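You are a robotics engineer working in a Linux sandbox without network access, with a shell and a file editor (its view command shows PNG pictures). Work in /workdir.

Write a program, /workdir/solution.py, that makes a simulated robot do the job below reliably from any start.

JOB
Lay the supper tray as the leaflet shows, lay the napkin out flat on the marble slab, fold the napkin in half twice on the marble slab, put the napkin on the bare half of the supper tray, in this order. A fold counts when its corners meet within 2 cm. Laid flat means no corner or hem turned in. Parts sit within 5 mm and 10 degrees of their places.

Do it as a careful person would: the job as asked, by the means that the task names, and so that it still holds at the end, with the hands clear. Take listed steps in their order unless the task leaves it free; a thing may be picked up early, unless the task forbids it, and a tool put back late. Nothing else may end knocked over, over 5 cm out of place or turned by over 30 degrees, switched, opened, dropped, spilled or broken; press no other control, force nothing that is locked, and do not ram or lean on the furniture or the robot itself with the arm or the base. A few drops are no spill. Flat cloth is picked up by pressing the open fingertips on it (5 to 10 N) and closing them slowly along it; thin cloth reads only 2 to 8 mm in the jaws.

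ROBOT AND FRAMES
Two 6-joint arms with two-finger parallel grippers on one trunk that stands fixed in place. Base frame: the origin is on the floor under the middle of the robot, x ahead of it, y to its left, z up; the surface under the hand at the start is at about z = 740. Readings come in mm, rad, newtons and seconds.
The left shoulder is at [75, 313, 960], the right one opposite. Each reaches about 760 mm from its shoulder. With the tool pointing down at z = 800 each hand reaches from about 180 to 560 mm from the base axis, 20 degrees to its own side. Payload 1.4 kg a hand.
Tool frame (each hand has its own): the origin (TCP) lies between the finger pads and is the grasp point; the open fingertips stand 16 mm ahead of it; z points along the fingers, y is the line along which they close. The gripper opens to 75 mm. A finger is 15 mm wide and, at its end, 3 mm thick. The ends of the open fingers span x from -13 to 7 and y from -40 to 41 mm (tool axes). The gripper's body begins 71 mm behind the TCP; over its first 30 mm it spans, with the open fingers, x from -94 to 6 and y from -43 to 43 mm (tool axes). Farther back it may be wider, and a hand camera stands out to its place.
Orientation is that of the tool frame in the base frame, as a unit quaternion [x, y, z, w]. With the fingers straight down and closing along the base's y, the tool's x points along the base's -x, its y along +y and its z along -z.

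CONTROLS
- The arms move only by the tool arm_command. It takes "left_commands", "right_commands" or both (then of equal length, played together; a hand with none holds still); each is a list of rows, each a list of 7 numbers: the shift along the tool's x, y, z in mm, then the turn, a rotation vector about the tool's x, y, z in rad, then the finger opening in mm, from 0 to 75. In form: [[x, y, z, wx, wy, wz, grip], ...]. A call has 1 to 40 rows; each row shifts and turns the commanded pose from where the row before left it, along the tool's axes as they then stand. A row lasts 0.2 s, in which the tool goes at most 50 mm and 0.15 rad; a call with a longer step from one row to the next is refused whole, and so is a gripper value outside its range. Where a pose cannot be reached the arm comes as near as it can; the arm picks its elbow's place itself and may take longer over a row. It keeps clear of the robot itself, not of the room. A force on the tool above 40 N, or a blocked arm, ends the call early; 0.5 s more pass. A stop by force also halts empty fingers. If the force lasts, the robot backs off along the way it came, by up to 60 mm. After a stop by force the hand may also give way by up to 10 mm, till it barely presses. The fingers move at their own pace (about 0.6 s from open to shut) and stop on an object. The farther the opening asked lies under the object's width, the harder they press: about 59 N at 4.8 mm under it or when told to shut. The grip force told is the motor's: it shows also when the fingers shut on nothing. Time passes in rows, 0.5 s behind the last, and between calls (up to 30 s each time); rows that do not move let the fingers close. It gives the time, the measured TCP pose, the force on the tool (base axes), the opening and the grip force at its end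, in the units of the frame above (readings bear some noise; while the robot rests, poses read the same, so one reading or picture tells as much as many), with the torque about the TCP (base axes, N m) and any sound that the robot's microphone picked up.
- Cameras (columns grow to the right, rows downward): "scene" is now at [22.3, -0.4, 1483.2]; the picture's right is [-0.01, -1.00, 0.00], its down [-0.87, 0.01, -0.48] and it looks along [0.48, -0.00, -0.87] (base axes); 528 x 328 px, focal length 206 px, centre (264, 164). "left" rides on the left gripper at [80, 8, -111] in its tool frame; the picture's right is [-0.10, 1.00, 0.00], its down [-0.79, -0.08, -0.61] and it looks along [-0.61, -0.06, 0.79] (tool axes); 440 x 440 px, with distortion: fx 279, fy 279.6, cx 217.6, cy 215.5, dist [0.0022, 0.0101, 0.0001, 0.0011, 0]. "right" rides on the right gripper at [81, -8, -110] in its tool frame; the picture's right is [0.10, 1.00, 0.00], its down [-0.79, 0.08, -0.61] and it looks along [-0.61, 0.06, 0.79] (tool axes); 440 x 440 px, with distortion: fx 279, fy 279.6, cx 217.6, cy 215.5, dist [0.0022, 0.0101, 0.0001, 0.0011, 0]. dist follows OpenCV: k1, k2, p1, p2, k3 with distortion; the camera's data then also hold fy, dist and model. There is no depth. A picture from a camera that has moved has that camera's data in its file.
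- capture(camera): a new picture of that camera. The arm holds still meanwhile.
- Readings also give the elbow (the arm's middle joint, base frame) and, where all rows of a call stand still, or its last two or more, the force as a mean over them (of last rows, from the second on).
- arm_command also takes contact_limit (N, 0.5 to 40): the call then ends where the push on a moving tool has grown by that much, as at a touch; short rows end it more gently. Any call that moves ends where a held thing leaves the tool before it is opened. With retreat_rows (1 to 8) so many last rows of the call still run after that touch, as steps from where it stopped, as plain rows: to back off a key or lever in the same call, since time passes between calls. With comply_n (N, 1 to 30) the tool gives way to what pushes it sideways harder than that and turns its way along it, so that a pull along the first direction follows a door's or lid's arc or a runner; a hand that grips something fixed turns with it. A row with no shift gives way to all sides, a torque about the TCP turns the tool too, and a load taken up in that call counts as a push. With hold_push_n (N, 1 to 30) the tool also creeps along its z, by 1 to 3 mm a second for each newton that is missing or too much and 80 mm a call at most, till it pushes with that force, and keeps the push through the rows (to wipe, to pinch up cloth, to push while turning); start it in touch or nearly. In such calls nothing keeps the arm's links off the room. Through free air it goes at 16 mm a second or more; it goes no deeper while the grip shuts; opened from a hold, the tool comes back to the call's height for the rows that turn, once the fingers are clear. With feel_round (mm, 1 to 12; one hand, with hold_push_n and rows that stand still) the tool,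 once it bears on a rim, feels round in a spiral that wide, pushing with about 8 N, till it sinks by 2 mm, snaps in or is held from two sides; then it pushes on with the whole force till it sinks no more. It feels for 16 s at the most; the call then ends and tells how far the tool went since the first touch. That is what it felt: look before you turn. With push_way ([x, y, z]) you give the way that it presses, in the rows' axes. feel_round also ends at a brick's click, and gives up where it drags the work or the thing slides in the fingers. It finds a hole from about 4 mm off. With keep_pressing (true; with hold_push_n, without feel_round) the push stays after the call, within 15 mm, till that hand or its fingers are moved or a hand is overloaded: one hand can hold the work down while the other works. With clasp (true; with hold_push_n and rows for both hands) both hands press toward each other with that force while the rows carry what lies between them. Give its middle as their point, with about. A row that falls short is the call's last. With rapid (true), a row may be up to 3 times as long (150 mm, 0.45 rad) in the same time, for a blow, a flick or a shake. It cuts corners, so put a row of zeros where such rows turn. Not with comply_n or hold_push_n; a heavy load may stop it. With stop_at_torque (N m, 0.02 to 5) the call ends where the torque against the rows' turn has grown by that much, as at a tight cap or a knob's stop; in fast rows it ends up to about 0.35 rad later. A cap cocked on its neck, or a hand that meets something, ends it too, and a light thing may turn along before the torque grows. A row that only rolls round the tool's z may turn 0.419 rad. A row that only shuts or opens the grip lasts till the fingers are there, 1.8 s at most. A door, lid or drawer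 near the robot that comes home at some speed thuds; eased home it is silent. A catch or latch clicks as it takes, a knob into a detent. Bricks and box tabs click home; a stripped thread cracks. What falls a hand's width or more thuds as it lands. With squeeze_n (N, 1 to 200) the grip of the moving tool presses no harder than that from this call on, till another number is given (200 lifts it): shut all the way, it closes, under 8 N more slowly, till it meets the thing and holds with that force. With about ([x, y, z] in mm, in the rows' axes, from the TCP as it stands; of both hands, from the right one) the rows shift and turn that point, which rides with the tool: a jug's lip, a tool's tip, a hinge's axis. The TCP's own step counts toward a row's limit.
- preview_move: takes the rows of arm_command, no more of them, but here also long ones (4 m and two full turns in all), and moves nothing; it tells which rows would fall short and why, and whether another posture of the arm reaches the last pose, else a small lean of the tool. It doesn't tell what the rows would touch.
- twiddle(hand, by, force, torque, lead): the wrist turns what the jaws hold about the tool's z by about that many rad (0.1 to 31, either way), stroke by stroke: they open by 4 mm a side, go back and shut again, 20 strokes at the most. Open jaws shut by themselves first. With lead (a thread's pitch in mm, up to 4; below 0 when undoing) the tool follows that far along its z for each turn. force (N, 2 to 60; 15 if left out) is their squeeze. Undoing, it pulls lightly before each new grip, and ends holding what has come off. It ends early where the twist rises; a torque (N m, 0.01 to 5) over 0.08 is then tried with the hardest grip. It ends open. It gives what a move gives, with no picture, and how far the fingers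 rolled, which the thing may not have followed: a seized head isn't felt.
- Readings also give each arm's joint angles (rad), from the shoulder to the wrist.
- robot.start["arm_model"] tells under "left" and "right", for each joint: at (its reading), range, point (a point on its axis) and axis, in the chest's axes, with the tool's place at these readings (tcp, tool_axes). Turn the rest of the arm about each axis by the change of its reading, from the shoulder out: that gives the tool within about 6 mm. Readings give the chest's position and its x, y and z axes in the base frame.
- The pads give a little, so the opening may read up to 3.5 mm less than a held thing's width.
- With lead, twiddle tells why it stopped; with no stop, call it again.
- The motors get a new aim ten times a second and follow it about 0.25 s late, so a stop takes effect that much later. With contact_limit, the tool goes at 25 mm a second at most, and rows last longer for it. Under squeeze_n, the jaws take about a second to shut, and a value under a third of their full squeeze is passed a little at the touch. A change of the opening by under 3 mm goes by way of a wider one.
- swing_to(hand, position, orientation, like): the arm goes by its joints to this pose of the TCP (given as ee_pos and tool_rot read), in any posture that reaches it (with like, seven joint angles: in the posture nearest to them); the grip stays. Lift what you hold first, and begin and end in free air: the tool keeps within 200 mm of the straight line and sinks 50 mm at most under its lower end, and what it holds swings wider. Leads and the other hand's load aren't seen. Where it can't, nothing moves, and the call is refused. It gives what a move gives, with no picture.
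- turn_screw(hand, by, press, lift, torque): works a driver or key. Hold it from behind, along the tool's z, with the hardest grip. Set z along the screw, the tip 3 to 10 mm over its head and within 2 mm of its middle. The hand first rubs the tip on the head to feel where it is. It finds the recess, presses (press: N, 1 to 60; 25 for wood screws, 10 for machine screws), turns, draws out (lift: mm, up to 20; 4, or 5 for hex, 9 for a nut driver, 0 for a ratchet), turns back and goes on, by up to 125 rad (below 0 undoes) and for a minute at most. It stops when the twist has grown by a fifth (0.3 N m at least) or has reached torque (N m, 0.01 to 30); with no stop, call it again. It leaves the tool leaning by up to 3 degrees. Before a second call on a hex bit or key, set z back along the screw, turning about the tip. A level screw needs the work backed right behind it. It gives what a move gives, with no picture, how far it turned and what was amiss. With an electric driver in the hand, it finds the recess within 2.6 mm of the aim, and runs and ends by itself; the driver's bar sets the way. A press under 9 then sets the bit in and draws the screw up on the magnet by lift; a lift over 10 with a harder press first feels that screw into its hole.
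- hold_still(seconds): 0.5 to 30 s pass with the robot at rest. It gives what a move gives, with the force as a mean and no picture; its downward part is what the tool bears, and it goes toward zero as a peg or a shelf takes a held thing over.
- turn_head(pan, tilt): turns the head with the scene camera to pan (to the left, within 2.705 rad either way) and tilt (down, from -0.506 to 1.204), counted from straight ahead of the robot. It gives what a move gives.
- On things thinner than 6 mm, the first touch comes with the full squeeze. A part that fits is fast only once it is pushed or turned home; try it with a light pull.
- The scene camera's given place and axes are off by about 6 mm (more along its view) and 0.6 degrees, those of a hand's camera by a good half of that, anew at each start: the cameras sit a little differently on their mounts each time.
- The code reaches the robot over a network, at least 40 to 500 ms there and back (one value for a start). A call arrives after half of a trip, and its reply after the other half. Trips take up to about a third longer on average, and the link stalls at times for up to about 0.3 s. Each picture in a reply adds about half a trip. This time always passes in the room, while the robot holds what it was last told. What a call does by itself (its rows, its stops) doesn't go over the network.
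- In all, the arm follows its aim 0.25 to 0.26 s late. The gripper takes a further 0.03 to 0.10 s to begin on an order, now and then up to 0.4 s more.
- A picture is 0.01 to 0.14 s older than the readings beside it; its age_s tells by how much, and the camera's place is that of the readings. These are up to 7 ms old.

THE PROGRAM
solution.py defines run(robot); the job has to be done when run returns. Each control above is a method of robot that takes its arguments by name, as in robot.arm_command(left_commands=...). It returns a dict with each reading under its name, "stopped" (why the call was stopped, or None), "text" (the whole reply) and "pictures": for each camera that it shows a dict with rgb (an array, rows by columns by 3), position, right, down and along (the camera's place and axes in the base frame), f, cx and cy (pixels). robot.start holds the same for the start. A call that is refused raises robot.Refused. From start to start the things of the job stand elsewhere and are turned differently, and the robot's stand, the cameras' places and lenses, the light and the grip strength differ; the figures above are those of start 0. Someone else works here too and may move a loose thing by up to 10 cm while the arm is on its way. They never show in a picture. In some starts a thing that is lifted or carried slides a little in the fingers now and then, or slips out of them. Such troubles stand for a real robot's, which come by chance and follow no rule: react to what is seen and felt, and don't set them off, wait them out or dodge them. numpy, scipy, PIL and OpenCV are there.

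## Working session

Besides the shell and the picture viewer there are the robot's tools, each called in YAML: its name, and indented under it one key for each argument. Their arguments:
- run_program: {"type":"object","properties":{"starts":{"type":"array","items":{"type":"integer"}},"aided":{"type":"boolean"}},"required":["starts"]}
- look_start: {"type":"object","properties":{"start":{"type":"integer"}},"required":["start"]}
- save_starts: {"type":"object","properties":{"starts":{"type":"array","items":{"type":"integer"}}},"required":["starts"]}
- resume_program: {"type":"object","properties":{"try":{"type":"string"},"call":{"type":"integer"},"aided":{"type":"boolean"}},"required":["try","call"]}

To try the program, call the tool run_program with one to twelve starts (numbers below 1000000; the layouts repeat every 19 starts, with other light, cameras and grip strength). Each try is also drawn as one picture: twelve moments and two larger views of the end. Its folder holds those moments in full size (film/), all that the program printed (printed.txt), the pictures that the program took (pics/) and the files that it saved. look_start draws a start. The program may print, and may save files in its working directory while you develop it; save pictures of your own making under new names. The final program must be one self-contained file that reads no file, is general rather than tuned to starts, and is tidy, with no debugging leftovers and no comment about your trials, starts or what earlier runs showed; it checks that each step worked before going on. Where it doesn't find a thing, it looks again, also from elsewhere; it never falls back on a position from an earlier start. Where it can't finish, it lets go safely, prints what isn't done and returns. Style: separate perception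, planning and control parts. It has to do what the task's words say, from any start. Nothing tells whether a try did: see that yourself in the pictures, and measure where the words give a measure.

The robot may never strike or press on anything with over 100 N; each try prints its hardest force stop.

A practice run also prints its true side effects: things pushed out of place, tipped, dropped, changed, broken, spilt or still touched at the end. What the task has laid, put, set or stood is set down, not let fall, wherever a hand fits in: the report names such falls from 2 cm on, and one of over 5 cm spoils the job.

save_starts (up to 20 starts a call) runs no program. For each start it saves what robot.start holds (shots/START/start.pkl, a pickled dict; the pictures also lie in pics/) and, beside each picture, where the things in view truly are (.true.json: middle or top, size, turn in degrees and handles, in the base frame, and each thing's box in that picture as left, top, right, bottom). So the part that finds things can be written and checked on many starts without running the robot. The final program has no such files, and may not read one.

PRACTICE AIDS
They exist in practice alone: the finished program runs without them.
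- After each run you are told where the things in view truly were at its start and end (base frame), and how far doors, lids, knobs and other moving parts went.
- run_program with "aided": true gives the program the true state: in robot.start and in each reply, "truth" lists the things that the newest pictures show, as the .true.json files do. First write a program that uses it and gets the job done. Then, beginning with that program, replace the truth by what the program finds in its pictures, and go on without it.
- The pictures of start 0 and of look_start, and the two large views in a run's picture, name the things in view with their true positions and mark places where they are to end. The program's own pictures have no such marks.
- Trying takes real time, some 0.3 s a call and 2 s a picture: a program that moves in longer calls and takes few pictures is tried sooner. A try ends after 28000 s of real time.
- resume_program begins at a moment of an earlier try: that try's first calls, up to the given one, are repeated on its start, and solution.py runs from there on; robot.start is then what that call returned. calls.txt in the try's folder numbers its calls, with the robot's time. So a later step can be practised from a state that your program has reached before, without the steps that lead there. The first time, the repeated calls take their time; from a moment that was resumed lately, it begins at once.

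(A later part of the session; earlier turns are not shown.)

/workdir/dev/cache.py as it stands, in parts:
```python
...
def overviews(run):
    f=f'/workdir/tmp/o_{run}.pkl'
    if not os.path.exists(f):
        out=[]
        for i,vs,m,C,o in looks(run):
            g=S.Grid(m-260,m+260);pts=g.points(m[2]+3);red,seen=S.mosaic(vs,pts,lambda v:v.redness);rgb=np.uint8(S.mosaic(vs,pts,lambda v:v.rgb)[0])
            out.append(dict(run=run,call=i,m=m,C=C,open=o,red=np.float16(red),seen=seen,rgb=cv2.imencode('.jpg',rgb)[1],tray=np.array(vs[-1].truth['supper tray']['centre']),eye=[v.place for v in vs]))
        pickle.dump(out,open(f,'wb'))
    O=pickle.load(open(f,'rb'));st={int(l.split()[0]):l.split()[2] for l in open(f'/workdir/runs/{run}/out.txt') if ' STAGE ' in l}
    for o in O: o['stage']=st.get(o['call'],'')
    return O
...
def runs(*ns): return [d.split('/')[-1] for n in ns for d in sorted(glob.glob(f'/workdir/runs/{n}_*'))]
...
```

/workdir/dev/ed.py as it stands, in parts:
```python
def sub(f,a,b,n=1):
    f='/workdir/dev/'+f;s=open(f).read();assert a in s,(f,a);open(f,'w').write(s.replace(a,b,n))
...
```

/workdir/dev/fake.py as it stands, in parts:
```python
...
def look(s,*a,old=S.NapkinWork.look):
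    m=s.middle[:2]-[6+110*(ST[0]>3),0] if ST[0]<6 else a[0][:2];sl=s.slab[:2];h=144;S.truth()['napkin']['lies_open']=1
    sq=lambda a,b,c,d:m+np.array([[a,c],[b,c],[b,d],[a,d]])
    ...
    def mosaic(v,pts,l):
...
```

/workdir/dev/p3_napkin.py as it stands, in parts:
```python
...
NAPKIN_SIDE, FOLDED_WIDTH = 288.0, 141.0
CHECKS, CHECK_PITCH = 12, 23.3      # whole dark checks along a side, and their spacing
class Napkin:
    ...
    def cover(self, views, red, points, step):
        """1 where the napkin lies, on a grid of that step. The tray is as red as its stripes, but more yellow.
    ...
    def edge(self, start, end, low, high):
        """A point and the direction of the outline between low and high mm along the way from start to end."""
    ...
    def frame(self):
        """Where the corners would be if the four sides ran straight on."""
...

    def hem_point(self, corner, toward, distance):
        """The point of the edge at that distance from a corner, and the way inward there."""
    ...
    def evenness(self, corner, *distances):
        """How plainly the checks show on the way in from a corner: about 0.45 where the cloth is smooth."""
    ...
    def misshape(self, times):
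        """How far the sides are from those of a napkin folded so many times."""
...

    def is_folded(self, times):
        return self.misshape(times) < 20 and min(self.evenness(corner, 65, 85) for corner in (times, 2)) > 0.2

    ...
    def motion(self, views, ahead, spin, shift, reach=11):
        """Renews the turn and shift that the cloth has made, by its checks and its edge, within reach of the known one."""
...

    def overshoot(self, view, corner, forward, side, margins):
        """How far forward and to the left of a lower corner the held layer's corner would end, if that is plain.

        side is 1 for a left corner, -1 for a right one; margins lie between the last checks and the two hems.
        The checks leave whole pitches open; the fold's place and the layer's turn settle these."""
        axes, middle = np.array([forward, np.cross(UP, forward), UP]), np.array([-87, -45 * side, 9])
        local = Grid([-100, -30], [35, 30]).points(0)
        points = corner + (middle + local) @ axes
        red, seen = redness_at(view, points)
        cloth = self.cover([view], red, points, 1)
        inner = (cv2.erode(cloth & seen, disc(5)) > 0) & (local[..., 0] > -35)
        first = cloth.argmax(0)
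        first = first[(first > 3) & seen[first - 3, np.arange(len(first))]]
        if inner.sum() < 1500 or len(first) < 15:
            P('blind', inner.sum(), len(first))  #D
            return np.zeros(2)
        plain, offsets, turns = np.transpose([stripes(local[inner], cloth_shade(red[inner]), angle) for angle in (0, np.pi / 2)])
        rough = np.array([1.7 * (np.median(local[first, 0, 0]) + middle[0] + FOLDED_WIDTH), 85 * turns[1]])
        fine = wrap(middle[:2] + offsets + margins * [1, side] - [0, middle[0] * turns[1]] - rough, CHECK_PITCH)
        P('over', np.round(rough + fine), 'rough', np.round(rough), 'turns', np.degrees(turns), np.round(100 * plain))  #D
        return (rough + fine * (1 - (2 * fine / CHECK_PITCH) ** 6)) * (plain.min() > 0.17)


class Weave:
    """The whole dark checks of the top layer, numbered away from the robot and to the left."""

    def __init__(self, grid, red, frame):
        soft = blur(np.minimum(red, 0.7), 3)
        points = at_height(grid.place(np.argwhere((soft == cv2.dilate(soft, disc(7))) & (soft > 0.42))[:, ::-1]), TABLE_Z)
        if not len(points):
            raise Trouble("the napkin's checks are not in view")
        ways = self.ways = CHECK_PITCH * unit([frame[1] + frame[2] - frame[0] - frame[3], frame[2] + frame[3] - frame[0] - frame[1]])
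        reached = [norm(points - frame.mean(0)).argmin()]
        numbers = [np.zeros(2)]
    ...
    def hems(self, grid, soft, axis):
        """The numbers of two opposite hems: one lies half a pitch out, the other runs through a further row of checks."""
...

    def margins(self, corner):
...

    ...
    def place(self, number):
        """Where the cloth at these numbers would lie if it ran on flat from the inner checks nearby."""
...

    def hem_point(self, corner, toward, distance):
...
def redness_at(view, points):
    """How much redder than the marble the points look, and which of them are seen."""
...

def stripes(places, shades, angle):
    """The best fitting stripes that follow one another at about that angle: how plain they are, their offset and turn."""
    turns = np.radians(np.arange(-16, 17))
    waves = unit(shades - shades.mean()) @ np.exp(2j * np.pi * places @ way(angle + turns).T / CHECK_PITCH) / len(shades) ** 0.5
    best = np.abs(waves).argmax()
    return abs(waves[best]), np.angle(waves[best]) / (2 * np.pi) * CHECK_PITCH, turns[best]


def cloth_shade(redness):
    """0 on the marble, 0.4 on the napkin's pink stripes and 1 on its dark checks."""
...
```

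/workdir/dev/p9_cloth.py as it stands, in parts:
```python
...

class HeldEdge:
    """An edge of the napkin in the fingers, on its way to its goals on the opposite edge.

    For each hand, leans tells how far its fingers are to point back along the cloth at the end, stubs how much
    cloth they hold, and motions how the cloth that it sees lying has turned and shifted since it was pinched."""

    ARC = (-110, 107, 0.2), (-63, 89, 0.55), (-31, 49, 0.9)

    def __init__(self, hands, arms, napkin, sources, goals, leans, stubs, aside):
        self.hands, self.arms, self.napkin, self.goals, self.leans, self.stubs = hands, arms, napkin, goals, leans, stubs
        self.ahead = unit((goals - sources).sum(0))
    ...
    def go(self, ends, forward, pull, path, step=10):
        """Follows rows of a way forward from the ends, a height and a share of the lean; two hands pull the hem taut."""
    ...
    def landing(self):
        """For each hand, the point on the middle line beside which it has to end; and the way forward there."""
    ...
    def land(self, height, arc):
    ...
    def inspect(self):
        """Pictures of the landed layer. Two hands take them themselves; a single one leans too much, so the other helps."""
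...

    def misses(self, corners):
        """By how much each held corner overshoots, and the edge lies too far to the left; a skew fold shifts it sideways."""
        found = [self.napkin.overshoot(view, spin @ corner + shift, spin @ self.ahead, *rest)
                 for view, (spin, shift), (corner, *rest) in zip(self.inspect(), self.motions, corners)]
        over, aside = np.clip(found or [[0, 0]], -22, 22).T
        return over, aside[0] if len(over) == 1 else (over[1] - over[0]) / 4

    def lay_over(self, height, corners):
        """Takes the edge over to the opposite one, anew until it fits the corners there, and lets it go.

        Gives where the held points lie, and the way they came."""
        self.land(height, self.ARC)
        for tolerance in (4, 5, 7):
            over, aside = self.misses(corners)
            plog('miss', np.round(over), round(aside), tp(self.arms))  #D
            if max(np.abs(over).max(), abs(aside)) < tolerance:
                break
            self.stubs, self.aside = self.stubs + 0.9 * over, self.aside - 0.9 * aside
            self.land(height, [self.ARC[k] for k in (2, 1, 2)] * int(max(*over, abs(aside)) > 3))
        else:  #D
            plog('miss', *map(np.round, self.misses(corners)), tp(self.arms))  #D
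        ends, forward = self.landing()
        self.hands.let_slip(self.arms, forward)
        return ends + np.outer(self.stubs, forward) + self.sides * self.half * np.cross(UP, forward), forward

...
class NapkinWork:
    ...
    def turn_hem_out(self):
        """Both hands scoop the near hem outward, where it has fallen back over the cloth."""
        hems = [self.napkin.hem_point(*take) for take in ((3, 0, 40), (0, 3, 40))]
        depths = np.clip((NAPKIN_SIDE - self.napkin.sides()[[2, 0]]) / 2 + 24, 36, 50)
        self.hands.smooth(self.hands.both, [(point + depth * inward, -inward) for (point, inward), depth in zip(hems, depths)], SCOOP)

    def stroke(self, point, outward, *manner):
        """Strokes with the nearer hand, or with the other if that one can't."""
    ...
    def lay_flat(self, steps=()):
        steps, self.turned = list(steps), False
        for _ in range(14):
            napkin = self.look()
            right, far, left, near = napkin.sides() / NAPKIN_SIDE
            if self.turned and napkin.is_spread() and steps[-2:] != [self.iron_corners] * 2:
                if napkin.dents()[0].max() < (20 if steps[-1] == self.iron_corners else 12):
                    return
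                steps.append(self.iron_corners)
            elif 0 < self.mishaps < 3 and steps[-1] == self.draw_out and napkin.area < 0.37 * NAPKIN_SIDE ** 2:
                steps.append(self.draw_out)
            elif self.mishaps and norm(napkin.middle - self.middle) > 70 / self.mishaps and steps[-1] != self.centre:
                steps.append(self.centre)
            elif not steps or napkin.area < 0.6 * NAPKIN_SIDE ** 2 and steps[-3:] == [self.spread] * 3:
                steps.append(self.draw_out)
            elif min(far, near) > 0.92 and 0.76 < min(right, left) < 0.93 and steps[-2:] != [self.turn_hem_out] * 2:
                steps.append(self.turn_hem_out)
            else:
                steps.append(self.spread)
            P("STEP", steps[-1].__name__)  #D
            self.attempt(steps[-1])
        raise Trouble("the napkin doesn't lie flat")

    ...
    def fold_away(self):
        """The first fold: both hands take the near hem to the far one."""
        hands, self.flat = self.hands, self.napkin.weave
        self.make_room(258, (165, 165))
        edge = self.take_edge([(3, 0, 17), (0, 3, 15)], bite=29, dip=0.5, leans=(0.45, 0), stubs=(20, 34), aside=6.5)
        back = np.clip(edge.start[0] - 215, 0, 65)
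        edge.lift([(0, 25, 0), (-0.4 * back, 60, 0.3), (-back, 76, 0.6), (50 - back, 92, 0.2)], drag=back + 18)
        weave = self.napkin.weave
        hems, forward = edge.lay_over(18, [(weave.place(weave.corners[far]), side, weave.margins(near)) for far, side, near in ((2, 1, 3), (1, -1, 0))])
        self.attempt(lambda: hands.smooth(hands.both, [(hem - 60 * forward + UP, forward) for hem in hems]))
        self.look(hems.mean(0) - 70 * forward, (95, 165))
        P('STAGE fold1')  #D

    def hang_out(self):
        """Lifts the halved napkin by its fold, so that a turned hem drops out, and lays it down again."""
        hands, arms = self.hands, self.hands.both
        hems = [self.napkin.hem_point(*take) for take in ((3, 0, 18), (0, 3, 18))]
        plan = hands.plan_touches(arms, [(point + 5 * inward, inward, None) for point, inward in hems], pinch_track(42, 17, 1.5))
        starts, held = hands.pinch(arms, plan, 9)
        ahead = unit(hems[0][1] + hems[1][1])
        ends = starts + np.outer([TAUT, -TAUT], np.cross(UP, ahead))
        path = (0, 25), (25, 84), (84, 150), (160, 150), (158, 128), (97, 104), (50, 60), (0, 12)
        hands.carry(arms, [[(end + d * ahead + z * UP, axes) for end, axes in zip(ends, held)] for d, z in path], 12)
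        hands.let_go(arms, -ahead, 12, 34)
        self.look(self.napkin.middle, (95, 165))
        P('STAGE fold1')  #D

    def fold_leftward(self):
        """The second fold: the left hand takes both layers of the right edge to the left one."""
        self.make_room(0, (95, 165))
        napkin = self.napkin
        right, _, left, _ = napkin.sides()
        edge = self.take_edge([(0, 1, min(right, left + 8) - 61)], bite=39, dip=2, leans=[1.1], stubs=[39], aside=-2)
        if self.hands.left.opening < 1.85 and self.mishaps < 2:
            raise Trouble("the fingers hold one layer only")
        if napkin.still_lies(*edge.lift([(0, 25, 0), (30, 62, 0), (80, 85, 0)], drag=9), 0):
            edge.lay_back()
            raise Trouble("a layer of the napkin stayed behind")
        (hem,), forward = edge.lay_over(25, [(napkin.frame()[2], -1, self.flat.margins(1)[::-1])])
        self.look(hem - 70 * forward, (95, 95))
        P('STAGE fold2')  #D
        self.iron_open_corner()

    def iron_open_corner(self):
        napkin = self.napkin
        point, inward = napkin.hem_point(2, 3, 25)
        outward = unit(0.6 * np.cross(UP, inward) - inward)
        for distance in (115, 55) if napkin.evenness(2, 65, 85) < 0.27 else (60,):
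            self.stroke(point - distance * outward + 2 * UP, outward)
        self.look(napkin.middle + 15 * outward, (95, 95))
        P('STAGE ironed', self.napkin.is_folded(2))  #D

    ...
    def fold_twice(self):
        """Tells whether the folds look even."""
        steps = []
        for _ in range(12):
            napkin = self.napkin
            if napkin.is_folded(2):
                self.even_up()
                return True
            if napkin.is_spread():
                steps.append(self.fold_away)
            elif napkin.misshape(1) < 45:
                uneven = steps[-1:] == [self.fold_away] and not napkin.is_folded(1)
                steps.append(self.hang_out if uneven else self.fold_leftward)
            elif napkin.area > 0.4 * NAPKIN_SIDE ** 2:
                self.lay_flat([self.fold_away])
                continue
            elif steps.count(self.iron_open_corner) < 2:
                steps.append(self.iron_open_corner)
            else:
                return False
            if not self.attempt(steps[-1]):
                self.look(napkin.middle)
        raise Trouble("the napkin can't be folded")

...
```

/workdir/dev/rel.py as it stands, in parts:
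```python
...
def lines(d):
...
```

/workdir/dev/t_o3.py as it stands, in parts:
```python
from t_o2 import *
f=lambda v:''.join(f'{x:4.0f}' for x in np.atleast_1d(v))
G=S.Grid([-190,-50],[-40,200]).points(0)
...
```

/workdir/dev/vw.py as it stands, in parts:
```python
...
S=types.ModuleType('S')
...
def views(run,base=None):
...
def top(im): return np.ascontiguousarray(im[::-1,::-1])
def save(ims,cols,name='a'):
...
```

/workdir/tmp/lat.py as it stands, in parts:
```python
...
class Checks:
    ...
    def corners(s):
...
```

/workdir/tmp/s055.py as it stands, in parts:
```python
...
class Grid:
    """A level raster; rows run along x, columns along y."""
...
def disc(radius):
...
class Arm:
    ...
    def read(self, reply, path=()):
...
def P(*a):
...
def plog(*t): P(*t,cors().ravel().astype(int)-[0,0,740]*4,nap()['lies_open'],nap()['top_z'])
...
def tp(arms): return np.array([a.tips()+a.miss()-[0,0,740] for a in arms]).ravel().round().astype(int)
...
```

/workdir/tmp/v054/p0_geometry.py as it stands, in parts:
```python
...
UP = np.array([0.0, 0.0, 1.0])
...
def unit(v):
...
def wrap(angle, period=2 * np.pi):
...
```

```bash
cd /workdir; cut -c1-150 runs/056_start767/out.txt; cat > dev/t_lf.py <<'E'
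from cache import *
ims=[]
for r in sys.argv[1:]:
    for o in overviews(r)[:8]:
        im=top(cv2.imdecode(o['rgb'],1)[50:470,50:470]).copy()
        for k,c in enumerate(o['C']):
            p=tuple(np.int32((210-(c-o['m'])[:2])[::-1]).tolist());cv2.circle(im,p,3,(0,0,255),-1);cv2.putText(im,str(k),(p[0]+2,p[1]-2),0,.6,(0,0,255),2)
        cv2.putText(im,r[9:]+' '+str(o['call']),(3,415),0,.5,(0,0,255));ims.append(im)
        if o['stage']: break
save(ims,4)
E
python3 dev/t_lf.py 056_start767; for n in 048 049 050 051 052 053 054 055; do python3 dev/st.py $n | grep "^v" | cut -c4- | sed 's/z(.*//' ; done | awk 'NF>6 || /!/' | cut -c1-170
```

```text
37 variant 3
42 LOOK 0.31 [199  57 223 207] 13  [353 341   1 363 216   1 296 161   1 219 309   1] 0.32 800.0
42 STEP draw_out
48 pinch [(3.1, -32, 0)] [360 335  12] [377 322  25 370 223   1 296 156   1 218 311   1] 0.32 797.0
54 LOOK 0.41 [207 117 243 217] 16  [480 353   3 456 264   1 352 160  11 319 345  10] 0.42 794.0
54 STEP spread
63 pinch [(1.8, 84, -15), (1.8, 115, 24)] [332 334  12 362 183   9] [481 360   7 454 263   1 364 174  23 335 344  17] 0.41 791.0
69 landed [279 357  15 284 153  19] [90, 90] [ -2. -10.   5.   4.  12.   9.] [489 383   1 450 145   1 282 149  33 279 366  18] 0.68 773.0
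79 swept [243 365  10 246 141   8] [489 383   1 450 145   1 253 139   8 262 373   6] 0.74 770.0
85 LOOK 0.74 [242 216 288 264] 114  [489 383   1 450 145   1 253 139   8 263 373   7] 0.74 770.0
85 STEP spread
94 pinch [(1.8, 4, -5), (1.8, 53, 19)] [458 183  10 270 154  10] [489 383   1 456 172   1 266 148  22 260 371   9] 0.71 770.0
101 landed [276 383  13 284 126  14] [90, 135] [ -4. -11.   3.   4.  12.   4.] [490 409   5 289 377   5 285 121  26 478 135  21] 0.79 771.0
110 swept [244 392  10 245 115  11] [484 410   5 303 376   3 249 106  24 475 132  21] 0.79 769.0
116 LOOK 0.8 [257 287 223 278] 125  [484 410   5 304 375   3 250 109  25 475 132  21] 0.79 765.0
116 STEP turn_hem_out
125 smoothed [483 407   5 309 372   3 242 102  24 479 131  21] 0.81 764.0
130 LOOK 0.82 [269 282 216 293] 122  [483 407   5 309 372   3 242 102  24 479 131  21] 0.81 764.0
130 STEP spread
139 pinch [(1.4, 11, 4), (2.1, 57, 19)] [486 152  12 259 130  11] [486 400   5 311 366   3 258 123  41 472 152  37] 0.76 781.0
143 landed [277 376  12 284 131  14] [90, 150] [ -3. -12.   2.   4.  12.   4.] [515 370   1 478  88   1 285 126  44 268 360  36] 0.75 784.0
152 swept [245 388  10 245 121  10] [514 369   1 475  87   1 233 127  23 304 346  29] 0.75 769.0
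158 LOOK 0.76 [244 285 249 232] 127  [514 369   1 475  87   1 232 125  24 303 346  29] 0.75 769.0
158 STEP spread
169 pinch [(2.1, -10, 9), (1.4, 71, 10)] [467 119  12 230 125  12] [517 361   1 479 117  14 235 136  35 305 341  29] 0.71 776.0
174 landed [279 390  11 282 113  10] [90, 127] [-1. -4.  1.  2. -0.  0.] [510 359   8 281 398  12 270 124  35 380 195   5] 0.6 775.0
182 swept [245 393  10 247 110   8] [510 358   8 272 386  21 228 135   1 380 195   4] 0.65 769.0
Traceback (most recent call last):
  File "solution.py", line 2672, in run
    try: _run(w)
         ~~~~^^^
  File "solution.py", line 2645, in run
    H,W=setup(robot);P('variant',n);W.lay_flat();W.fold_twice();W.put_on(W.tray);quiet(H)
                                    ~~~~~~~~~~^^
  File "solution.py", line 2592, in new
    f(s,*a);return old(s,*a,**k)
                   ~~~^^^^^^^^^^
  File "solution.py", line 2581, in new
    r=old(s,*a,**k);f(s,r,*a);return r
  File "solution.py", line 2311, in lay_flat
    napkin = self.look()
  File "solution.py", line 2592, in new
    f(s,*a);return old(s,*a,**k)
    ~^^^^^^
  File "solution.py", line 2635, in _cap
    if CAP and DEV.calls()>CAP and not hasattr(s,'flat'): raise Trouble('cap')
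                                                          ^^^^^^^^^^^^^^^^^^^^
<run_path>.Trouble: cap

 382: 0.32 !a hand was stopped ['stopped 0.34 0.38 0.87 0.97 0.97 
416: !the bottle slipped [None, No !the bottle slipped [None, No 0.32 !a hand was stopped ['stopped 0.33 0.94 0.97 0.97 
407: 0.32 0.46 0.82 !the fingers closed on nothin 0.86 0.95 
408: !the shaker doesn't go into i 0.32 0.42 0.75 0.93 0.94 
401: !the spoon has been moved [No 0.32 0.39 0.87 !the fingers closed on nothin 0.89 0.95 0.97 
 403: !a straight move is out of re 0.32 0.41 0.94 0.96 
424: 0.32 0.43 0.87 !the fingers closed on nothin 0.88 0.95 0.95 
418: !the cup has been moved [None 0.32 0.42 0.92 0.94 
430: !a straight move is out of re !the shaker can't be taken wh !the shaker can't be taken wh !the shaker can't be taken wh !the shaker can't be taken wh !the shaker can
420: !the cup has been moved [None !the cup has been moved [None !the cup has been moved [None !the cup has been moved [None !the cup has been moved [None !the cup has be
434: !an arm was stopped on its wa !the cup doesn't go into its  0.32 0.45 0.95 0.89 0.96 
449: 0.32 0.44 0.85 !a hand was stopped ['stopped 0.85 0.96 0.96 
444: 0.32 !a hand was stopped ['stopped 0.35 0.37 0.93 0.96 
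446: !a hand was stopped [None, No 0.32 !a hand was stopped ['stopped 0.34 0.74 0.9 0.91 0.91 0.95 0.93 0.87 0.96 0.97 
438: 0.32 0.44 !the fingers closed on nothin 0.47 0.86 0.96 0.97 
451: !an arm was stopped on its wa !the tray has been moved [Non 0.32 0.39 0.94 0.92 0.92 
 445: 0.32 0.47 !the fingers closed on nothin 0.52 0.82 0.87 0.95 0.96 
501: 0.32 0.38 !a hand was stopped ['stopped 0.42 0.92 0.96 0.96 
464: 0.32 !a hand was stopped ['stopped 0.34 0.38 0.81 0.93 
516: 0.32 0.44 0.86 !a hand was stopped ['stopped 0.86 0.95 0.96 
535: 0.32 !a hand was stopped ['stopped 0.34 0.69 0.68 0.69 !a hand was stopped [None, No 0.71 0.74 0.7 0.59 0.58 0.63 0.67 0.53 0.5
521: 0.32 0.41 0.87 0.88 0.88 0.78 !a hand was stopped ['stopped 0.77 0.63 0.61 0.44 0.42 0.51 0.58 0.71 !the fingers closed on nothin
539: 0.32 0.42 0.71 0.83 0.89 0.89 
 540: 0.32 !a hand was stopped ['stopped 0.33 0.38 0.95 !the fingers closed on nothin 0.96 0.95 0.97 
610: 0.32 !a hand was stopped ['stopped 0.36 0.39 0.86 0.96 
634: 0.32 !a hand was stopped ['stopped 0.33 !a hand was stopped ['stopped 0.35 0.41 0.67 0.95 
635: 0.32 !a hand was stopped ['stopped 0.33 0.43 0.9 !a hand was stopped ['stopped 0.91 0.97 
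692: 0.32 0.42 !the fingers closed on nothin 0.46 0.84 0.95 
705: 0.32 !a hand was stopped ['stopped 0.35 0.46 0.87 0.96 
706: 0.32 0.44 !a hand was stopped ['stopped 0.48 0.85 0.95 
724: 0.32 0.41 0.78 0.85 !the napkin can't be reached  0.85 !the napkin can't be reached  0.85 0.87 0.89 0.93 
```

View /workdir/tmp/a.png

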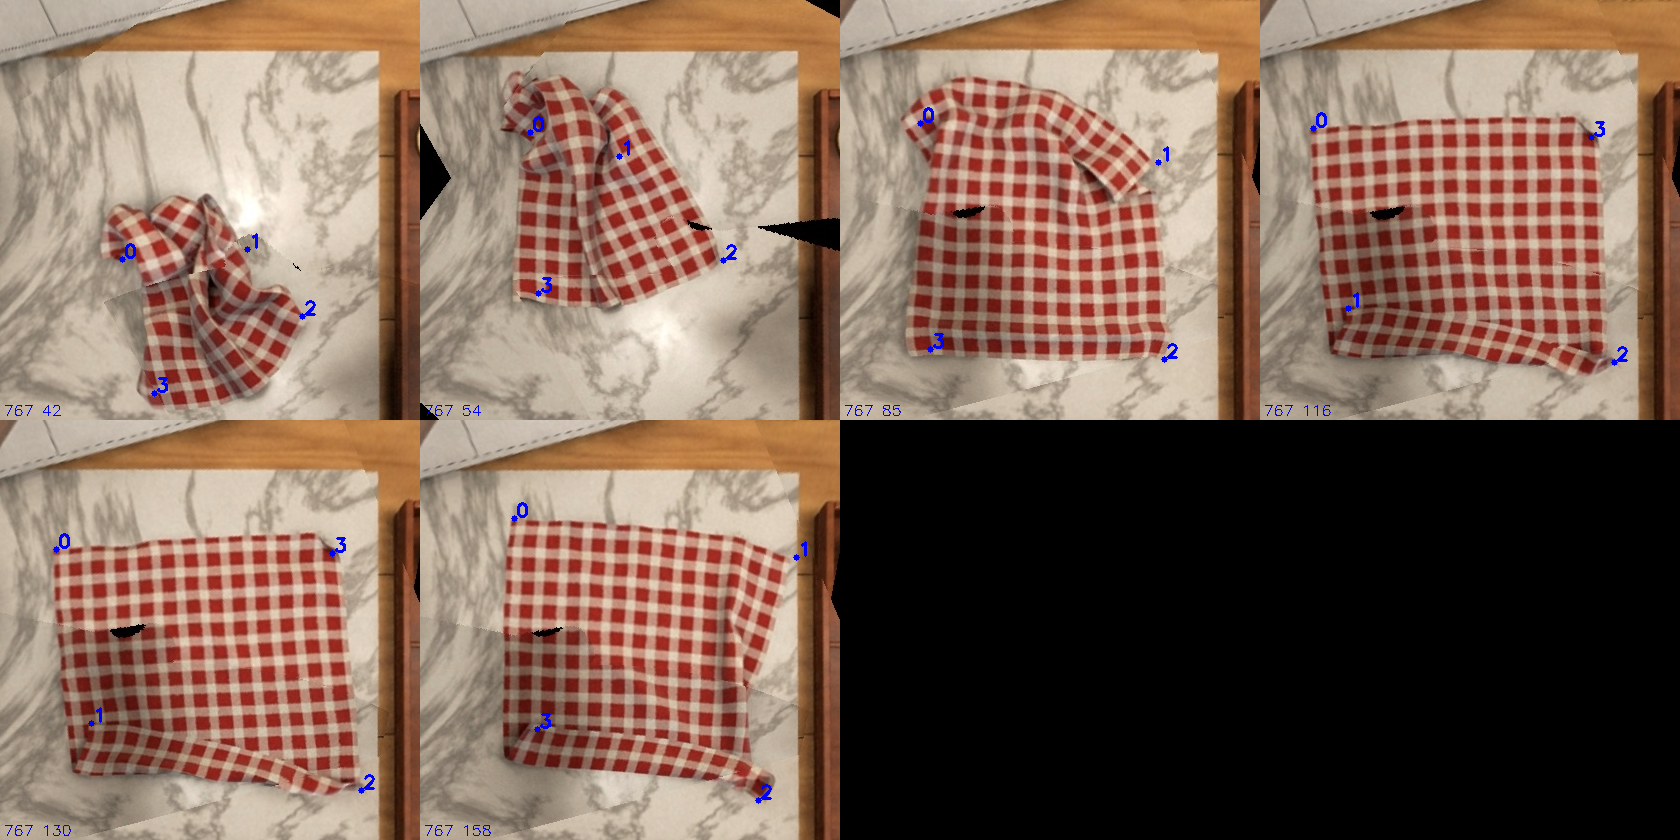

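```bash
cd /workdir/dev; cat ed.py; mkdir -p ../tmp/v056; cp p[0-9]*.py ../tmp/v056/; cat > /tmp/e.py <<'E'
from ed import *
import re
s=open('p3_napkin.py').read()
a=s.index('    def overshoot(');b=s.index('\n\nclass Weave')
s=s[:a]+'''    def overshoot(self, view, corner, forward, side, margins):
        """How far forward and inward of a lower corner the held layer's corner would end; NaN if that isn't plain.

        side is 1 for a left corner, -1 for a right one; margins lie between the last checks and the two hems.
        The checks leave whole pitches open; the places of the fold and the side, and the layer's turn, settle these."""
        axes, middle = np.array([forward, side * np.cross(forward, UP), UP]), np.array([-87, 45, 9])
        grid = Grid([-100, -85], [35, 30])
        local = grid.points(0)
        points = corner + (middle + local) @ axes
        red, seen = redness_at(view, points)
        cloth = self.cover([view], red, points, 1)
        inner = (cv2.erode(cloth & seen, disc(5)) > 0) & (local[..., :2] > [-35, -30]).all(-1)
        if inner.sum() < 1500 or unit(view.place - corner - middle @ axes)[2] < 0.62:
            P('blind', inner.sum())  #D
            return np.full(2, np.nan)
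        fold, hem = middle[:2] + local[0, 0, :2] + [first_row(cloth[:, 55:], seen[:, 55:]), first_row(cloth[67:117].T, seen[67:117].T)]
        plain, offsets, (_, turned) = np.transpose([stripes(local[inner], cloth_shade(red[inner]), angle) for angle in (0, np.pi / 2)])
        rough = np.array([1.7 * (fold + FOLDED_WIDTH) + 4 * side, 90 * turned + 0.75 * np.nan_to_num(hem)])
        fine = wrap(middle[:2] + offsets + margins * [1, -1] - [0, middle[0] * turned] - rough, CHECK_PITCH)
        P('over', np.round(rough + fine), 'rough', np.round(rough), 'turns', np.degrees([_, turned]), np.round(100 * plain))  #D
        return rough + fine * (1 - (2 * fine / CHECK_PITCH) ** 6 if plain.min() > 0.15 else np.nan)
'''+s[b:]
s=s.replace('''def stripes(''','''def first_row(cloth, seen):
    """The row in which the cloth is seen to begin; NaN if that is hidden."""
    rows = cloth.argmax(0)
    rows = rows[(rows > 3) & seen[rows - 3, np.arange(len(rows))]]
    return np.median(rows) if len(rows) > 14 else np.nan


def stripes(''')
open('p3_napkin.py','w').write(s)

s=open('p9_cloth.py').read()
a=s.index('    def misses(');b=s.index('        ends, forward = self.landing()')
s=s[:a]+'''    def misses(self, corners):
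        """By how much each held corner overshoots, and by how much a single hand's edge lies too far to the left."""
        found = [self.napkin.overshoot(view, spin @ corner.place + shift, spin @ self.ahead, corner.side, corner.margins) - corner.lead
                 for view, (spin, shift), corner in zip(self.inspect(), self.motions, corners)]
        over, aside = np.nan_to_num(found or [[0, 0]]).T
        return over, aside[0] * (len(self.arms) == 1)

    def lay_over(self, height, corners):
        """Takes the edge over to the opposite one, anew until it fits the corners there, and lets it go.

        Gives where the held points lie, and the way they came."""
        self.land(height, self.ARC)
        first = np.r_[self.stubs, self.aside]
        for tolerance, gain in ((3.5, 0.9), (4, 0.8), (6, 0.6)):
            over, aside = self.misses(corners)
            plog('miss', np.round(over), round(aside), tp(self.arms))  #D
            now = np.r_[self.stubs, self.aside]
            change = np.clip(now + gain * np.r_[over, -aside], first - 21, first + 21) - now
            if np.abs(change).max() < gain * tolerance:
                break
            self.stubs, self.aside = self.stubs + change[:-1], self.aside + change[-1]
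            must_lift = max(*change, -change[-1]) > 2.7
            self.land(height, [self.ARC[k] for k in (2, 1, 2) if must_lift])
'''+s[b:]
s=s.replace('''

class HeldEdge:''','''
# A corner on which another is to be laid: its place, its side, the other's margins, and the lead with which that
# one should be seen to land, for it gives a little when it is let go.
Corner = namedtuple("Corner", "place side margins lead")


class HeldEdge:''')
s=s.replace("stubs=(20, 34), aside=6.5)","stubs=(22, 33), aside=8)")
s=s.replace('''        hems, forward = edge.lay_over(18, [(weave.place(weave.corners[far]), side, weave.margins(near)) for far, side, near in ((2, 1, 3), (1, -1, 0))])
''','''        hems, forward = edge.lay_over(18, [Corner(weave.place(weave.corners[2]), 1, weave.margins(3), (-1, 0)),
                                           Corner(weave.place(weave.corners[1]), -1, weave.margins(0), (9, 0))])
''')
a=s.index('    def hang_out(');b=s.index('    def fold_leftward')
s=s[:a]+'''    def iron_hem(self):
        """Strokes the halved napkin's less even end toward the open hem."""
        napkin = self.napkin
        corner = min(1, 2, key=lambda corner: napkin.evenness(corner, 65, 85))
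        point, inward = napkin.hem_point(corner, 3 - corner, 22)
        for distance in (110, 55):
            self.stroke(point + distance * inward + UP, -inward)
        self.look(napkin.middle, (95, 165))
        P('STAGE fold1')  #D

'''+s[b:]
s=s.replace("[(napkin.frame()[2], -1, self.flat.margins(1)[::-1])]","[Corner(napkin.frame()[2], -1, self.flat.margins(1)[::-1], (2, -6))]")
s=s.replace('''                uneven = steps[-1:] == [self.fold_away] and not napkin.is_folded(1)
                steps.append(self.hang_out if uneven else self.fold_leftward)''','''                uneven = steps[-1:] == [self.fold_away] and not napkin.is_even(1, 2)
                steps.append(self.iron_hem if uneven else self.fold_leftward)''')
s=s.replace("if napkin.is_folded(2):","if napkin.misshape(2) < 20 and napkin.is_even(2):").replace(", self.napkin.is_folded(2))",")")
s=s.replace("/ 2 + 24, 36, 50)","* 0.6 + 21, 36, 64)").replace("0.76 < min(right, left)","0.73 < min(right, left)")
open('p9_cloth.py','w').write(s)
s=open('p3_napkin.py').read()
s=s.replace('''    def is_folded(self, times):
        return self.misshape(times) < 20 and min(self.evenness(corner, 65, 85) for corner in (times, 2)) > 0.2''','''    def is_even(self, *corners):
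        return min(self.evenness(corner, 65, 85) for corner in corners) > 0.2''')
open('p3_napkin.py','w').write(s)
E
PYTHONPATH=. python3 /tmp/e.py; head -30 p0_geometry.py; cat fake.py | head -60
```

```text
def sub(f,a,b,n=1):
    f='/workdir/dev/'+f;s=open(f).read();assert a in s,(f,a);open(f,'w').write(s.replace(a,b,n))
def cut(f,a,b,new):
    f='/workdir/dev/'+f;s=open(f).read();i=s.index(a);j=s.index(b,i) if b else len(s);open(f,'w').write(s[:i]+new+s[j:])
"""Lays the supper tray, then flattens the napkin, folds it twice and puts it on the tray.

Parts: geometry, perception, planning, control and the job. Lengths are in mm, angles in rad."""

from contextlib import suppress
from functools import cached_property, reduce

import cv2
import numpy as np
from scipy import ndimage
from scipy.sparse.csgraph import dijkstra
from scipy.spatial.transform import Rotation

# ======================================================================================
# Geometry
# ======================================================================================

TABLE_Z = 740.0
JOINTS = [0, 1, 3, 4, 5, 6]          # the third of the seven readings is no joint
UP = np.array([0.0, 0.0, 1.0])


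class Trouble(Exception):
    """A step could not be done as planned."""


def norm(v):
    return np.sqrt(np.einsum("...i,...i", v, v))


# kinematic stand-in for dry runs of the planning code
import sys,pickle,json,glob,numpy as np,os
sys.path.insert(0,'/workdir');import solution as S
from scipy.spatial.transform import Rotation
class Fake:
    class Refused(Exception):pass
    def __init__(s,n):
        s.start=pickle.load(open(f'/workdir/shots/{n}/start.pkl','rb'))
        s.start['truth']=sum([json.load(open(f))['things'] for f in glob.glob(f'/workdir/shots/{n}/pics/*.true.json')],[])
        s.k={h:S.Kinematics(s.start,h) for h in('left','right')};s.p={h:s.k[h].pose(s.k[h].at) for h in s.k};s.r=dict(s.start);s.t=0
    def rep(s):
        for h in s.k: s.r[h+'_joint angles']=np.insert(s.k[h].solve(*s.p[h]),2,0)
        return dict(s.r,pictures={})
    def swing_to(s,hand,position,orientation,like=None): s.p[hand]=np.array(position),Rotation.from_quat(orientation).as_matrix();return s.rep()
    def arm_command(s,**kw):
        for h in s.k:
            for r in kw.get(h+'_commands',[]):
                p,R=s.p[h];s.p[h]=p+R@r[:3],R@S.turn(r[3:6]);s.r[h+'_opening']=max(r[6],2.5*(p[2]<770 or s.r[h+'_opening']==2.5))
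        return s.rep()
    def capture(s,camera): return s.start
    def hold_still(s,seconds): return s.rep()
S.Calibration.solve=lambda s:0;S.Calibration.add=lambda s,v:0
import cv2
ST=[0]
S.Napkin.shortfall=lambda s,*a,o=S.Napkin.shortfall:(np.random.uniform(0,22),*o(s,*a)[1:])
S.Napkin.still_lies=lambda *a:False
S.Napkin.overshoot=lambda s,*a,o=S.Napkin.overshoot:o(s,*a)*0+np.random.normal(0,6,2)
for c,nm in[(S.NapkinWork,x) for x in('draw_out','spread','move_to_tray')]+[(S.HeldEdge,'lay_over')]: S.after(c,nm,lambda *a:ST.__setitem__(0,ST[0]+1))
S.Napkin.motion=lambda s,v,a,R,t,*x:(R,t)
def survey(H):
    T=S.truth();t=np.array(T['supper tray']['centre']);tb=H.table=S.Table.__new__(S.Table);B=S.Box
    tb.tray=B(t,[170,115,11]);tb.slab=B(t+[15,330,-12],[200,200,0]);tb.board=B(T['serving board']['centre'],[135,80,5]);tb.leaflet=B(t+[330,330,120],[148,210,1],S.about([0,1,0],-1.1));tb.wall=B(t+[0,1125,0],[2000,200,2000]);tb.unknown=B(t-[0,830,0],[600,500,160])
    return tb,[]
S.survey=survey
def look(s,*a,old=S.NapkinWork.look):
    m=s.middle[:2]-[6+110*(ST[0]>3),0] if ST[0]<6 else a[0][:2];sl=s.slab[:2];h=144;S.truth()['napkin']['lies_open']=1
    sq=lambda a,b,c,d:m+np.array([[a,c],[b,c],[b,d],[a,d]])
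    poly=[sl+np.array([[-68,-119],[60,-20],[35,75],[-150,40],[-150,-20],[-125,-80]]),m+np.array([[-20,-90],[120,30],[125,170],[-70,140],[-75,0]]),sq(-h,h,-h,110),sq(-h,h,-h,h),sq(0,h,-h,h),sq(0,h,0,h),sq(-72,72,-72,72)][ST[0]]
    def mosaic(v,pts,l):
        im=np.zeros(pts.shape[:2],'f4');cv2.fillPoly(im,[np.int32(poly-pts[0,0,:2])[:,::-1].copy()],1);u=(pts[...,:2]-m+h)/23.3;return np.float32(im*(.17+.7*(np.sin(np.pi*u)**2).prod(-1))),im>-1
    S.mosaic=mosaic;return old(s,*a)
S.NapkinWork.look=look
os.chdir('/workdir/tmp')
for n in sys.argv[1:]:
    ST[0]=int(os.environ.get('ST',0));open('out.txt','w');F=Fake(int(n));F.start['time_s']=9*ST[0];S.run(F);t=open('out.txt').read();print(n,[l.split(')] [')[0].replace('1.5, ','').replace('pinch ','') for l in t.split('\n') if ' pinch ' in l or 'TROUB' in l],t[t.find('Traceback'):][-300:])
os.system('rm -rf /workdir/tmp/lock*')
```

```bash
cd /workdir/dev; sed -i 's/^from contextlib import suppress/from collections import namedtuple\nfrom contextlib import suppress/' p0_geometry.py
PYTHONPATH=. python3 - <<'E'
from ed import *
sub('p3_napkin.py','''        grid = Grid([-100, -85], [35, 30])
        local = grid.points(0)
''','''        local = Grid([-100, -85], [35, 30]).points(0)
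''')
E
cat > t_o4.py <<'E'
from cache import *
from rel import lines
S.P=lambda *a:0
f=lambda v:''.join(f'{x:4.0f}' for x in np.atleast_1d(v))
for r in runs(*sys.argv[1:2])[int(sys.argv[2])::2]:
    O=overviews(r);fl=[o for o in O if o['stage']=='flat']
    if not fl: continue
    V=views(r);fl=napkin(fl[0]).weave;st=0;ov=[];o=r[9:]
    for k,c,l,m in lines('/workdir/runs/'+r):
        n=int(l.split()[0])
        if k=='STAGE': st={'flat':1,'fold1':2}.get(l.split()[2],0)
        if not st: continue
        if k=='pinch':
            M=None;N=napkin([o for o in O if o['call']<n][-1]);tip=m[0]
            if st==1: K=np.array([N.weave.place(x) for x in N.weave.corners]);ah=S.unit(K[1]+K[2]-K[0]-K[3]);drag=np.clip((tip[0]+tip[3])/2-215,0,65)+18;Q=[(K[2],1,fl.margins(3)),(K[1],-1,fl.margins(0))]
            else: K=N.frame();ah=S.unit(K[3]+K[2]-K[0]-K[1]);drag=9;Q=[(K[2],-1,fl.margins(1)[::-1])]
        vs=lambda:[V[j] for j in sorted(j for j in V if j<=n)[st-3:]]
        if k=='watch':
            if M is None: M=[N.motion(vs(),ah,np.eye(3),-drag*ah,min(7.5+drag/2.4,40))]*2
            M=[N.motion([x],ah,*m) for x,m in zip(vs(),M)]
        if k=='over': ov.append(m[0])
        if k=='miss':
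            o+='\n   '
            for v,(R,t),(p,sd,mg),old in zip(vs(),M,Q,ov): o+=f' [{f(old)} ->{f(N.overshoot(v,R@p+t,R@ah,sd,mg))} el{f(100*S.unit(v.place-(R@p+t-87*ah+45*sd*np.cross(ah,S.UP)+9*S.UP))[2])}]'
            ov=[]
    print(o.replace('\n   ',' |'))
E
cd ..; (python3 dev/t_o4.py 056 0 & python3 dev/t_o4.py 056 1; wait)
```

```text
729 | [  10  -6 ->  10   7 el  77] [  22 -32 -> nan nan el  61] | [  -0  -4 ->   0   3 el  79] [   8  15 ->   9  14 el  68] | [  -3  -6 ->  -3   5 el  79] [   2  25 ->   2  26 el  67] | [ -22 -25 -> -20 -20 el  87] | [  -1  -5 ->  -0  -3 el  88] | [  -2   8 ->  -0  10 el  88] | [  -3  -3 ->  -3  -1 el  89]
743 | [  -0   3 ->  -2  -1 el  76] [   6  -5 -> nan nan el  54] | [   1   2 ->  -0  -1 el  76] [   7 -16 -> nan nan el  54] | [  -1  -4 ->  -1   4 el  75] [   3 -15 -> nan nan el  52] | [  -2 -12 ->  -0  -9 el  87] | [  22  -7 ->   1  -5 el  85] | [ -17   3 -> -16   4 el  86] | [  -1  -3 ->   1  -1 el  84]
748 | [  12  -7 ->  12   8 el  75] [  21 -33 -> nan nan el  59] | [   3  -6 ->   3   4 el  74] [   8  22 ->   9  20 el  66] | [   4  -9 ->   4   8 el  75] [   3  20 ->   3  21 el  65] | [   2  -5 ->   2  -2 el  87] | [   1  -2 ->   2   1 el  87]
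762 | [  -7   1 ->  -6  -2 el  77] [   4  22 -> nan nan el  43] | [   2  -5 ->   2   4 el  75] [   9 -17 -> nan nan el  43] | [   1  -6 ->   1   6 el  74] [   5 -11 -> nan nan el  45] | [ -36 -11 -> nan nan el  51] | [ -17  19 -> nan nan el  51] | [   7 -15 -> nan nan el  50] | [ -14   3 -> nan nan el  47]
730 | [  -4  13 -> nan nan el  58] [   9  -6 ->  10  -8 el  73] | [   3  12 ->   3 -13 el  63] [   6  -8 ->   7  -8 el  74] | [   0  11 -> nan nan el  60] [   1 -10 ->   1 -11 el  74] | [  11  -4 ->  11  -3 el  97] | [   2  -7 ->   3  -6 el  96] | [   1  -0 ->   1   3 el  95]
744 | [  -8   1 ->  -8  -4 el  78] [  -5   4 -> nan nan el  52] | [  -4   1 ->  -4  -1 el  79] [   3 -23 -> nan nan el  52] | [ -12 -14 -> nan nan el  55] | [  10   8 ->  11  11 el  87] | [  -1  -4 ->  -0  -0 el  88]
749 | [  -1  15 -> nan nan el  59] [  -3   4 ->  -3 -16 el  65] | [  15   3 ->  17   5 el  88] | [   3   3 ->   5 -17 el  97]
763 | [  -6   3 ->  -5  -3 el  76] [   3 -21 -> nan nan el  49] | [   0  -3 ->   0   2 el  77] [   6 -27 -> nan nan el  48] | [   7   6 ->   8 -16 el  85] | [  -3  -3 ->  -3 -25 el  87]
781 | [   3  -4 ->   3   4 el  78] [  10  -1 -> nan nan el  53] | [   4  -9 ->   4   7 el  77] [   6 -17 -> nan nan el  51] | [   2  -9 ->   2   8 el  77] [   3 -18 -> nan nan el  53] | [  -3 -10 ->  -2  -7 el  86] | [  -3  -2 ->  -2   2 el  86]
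```

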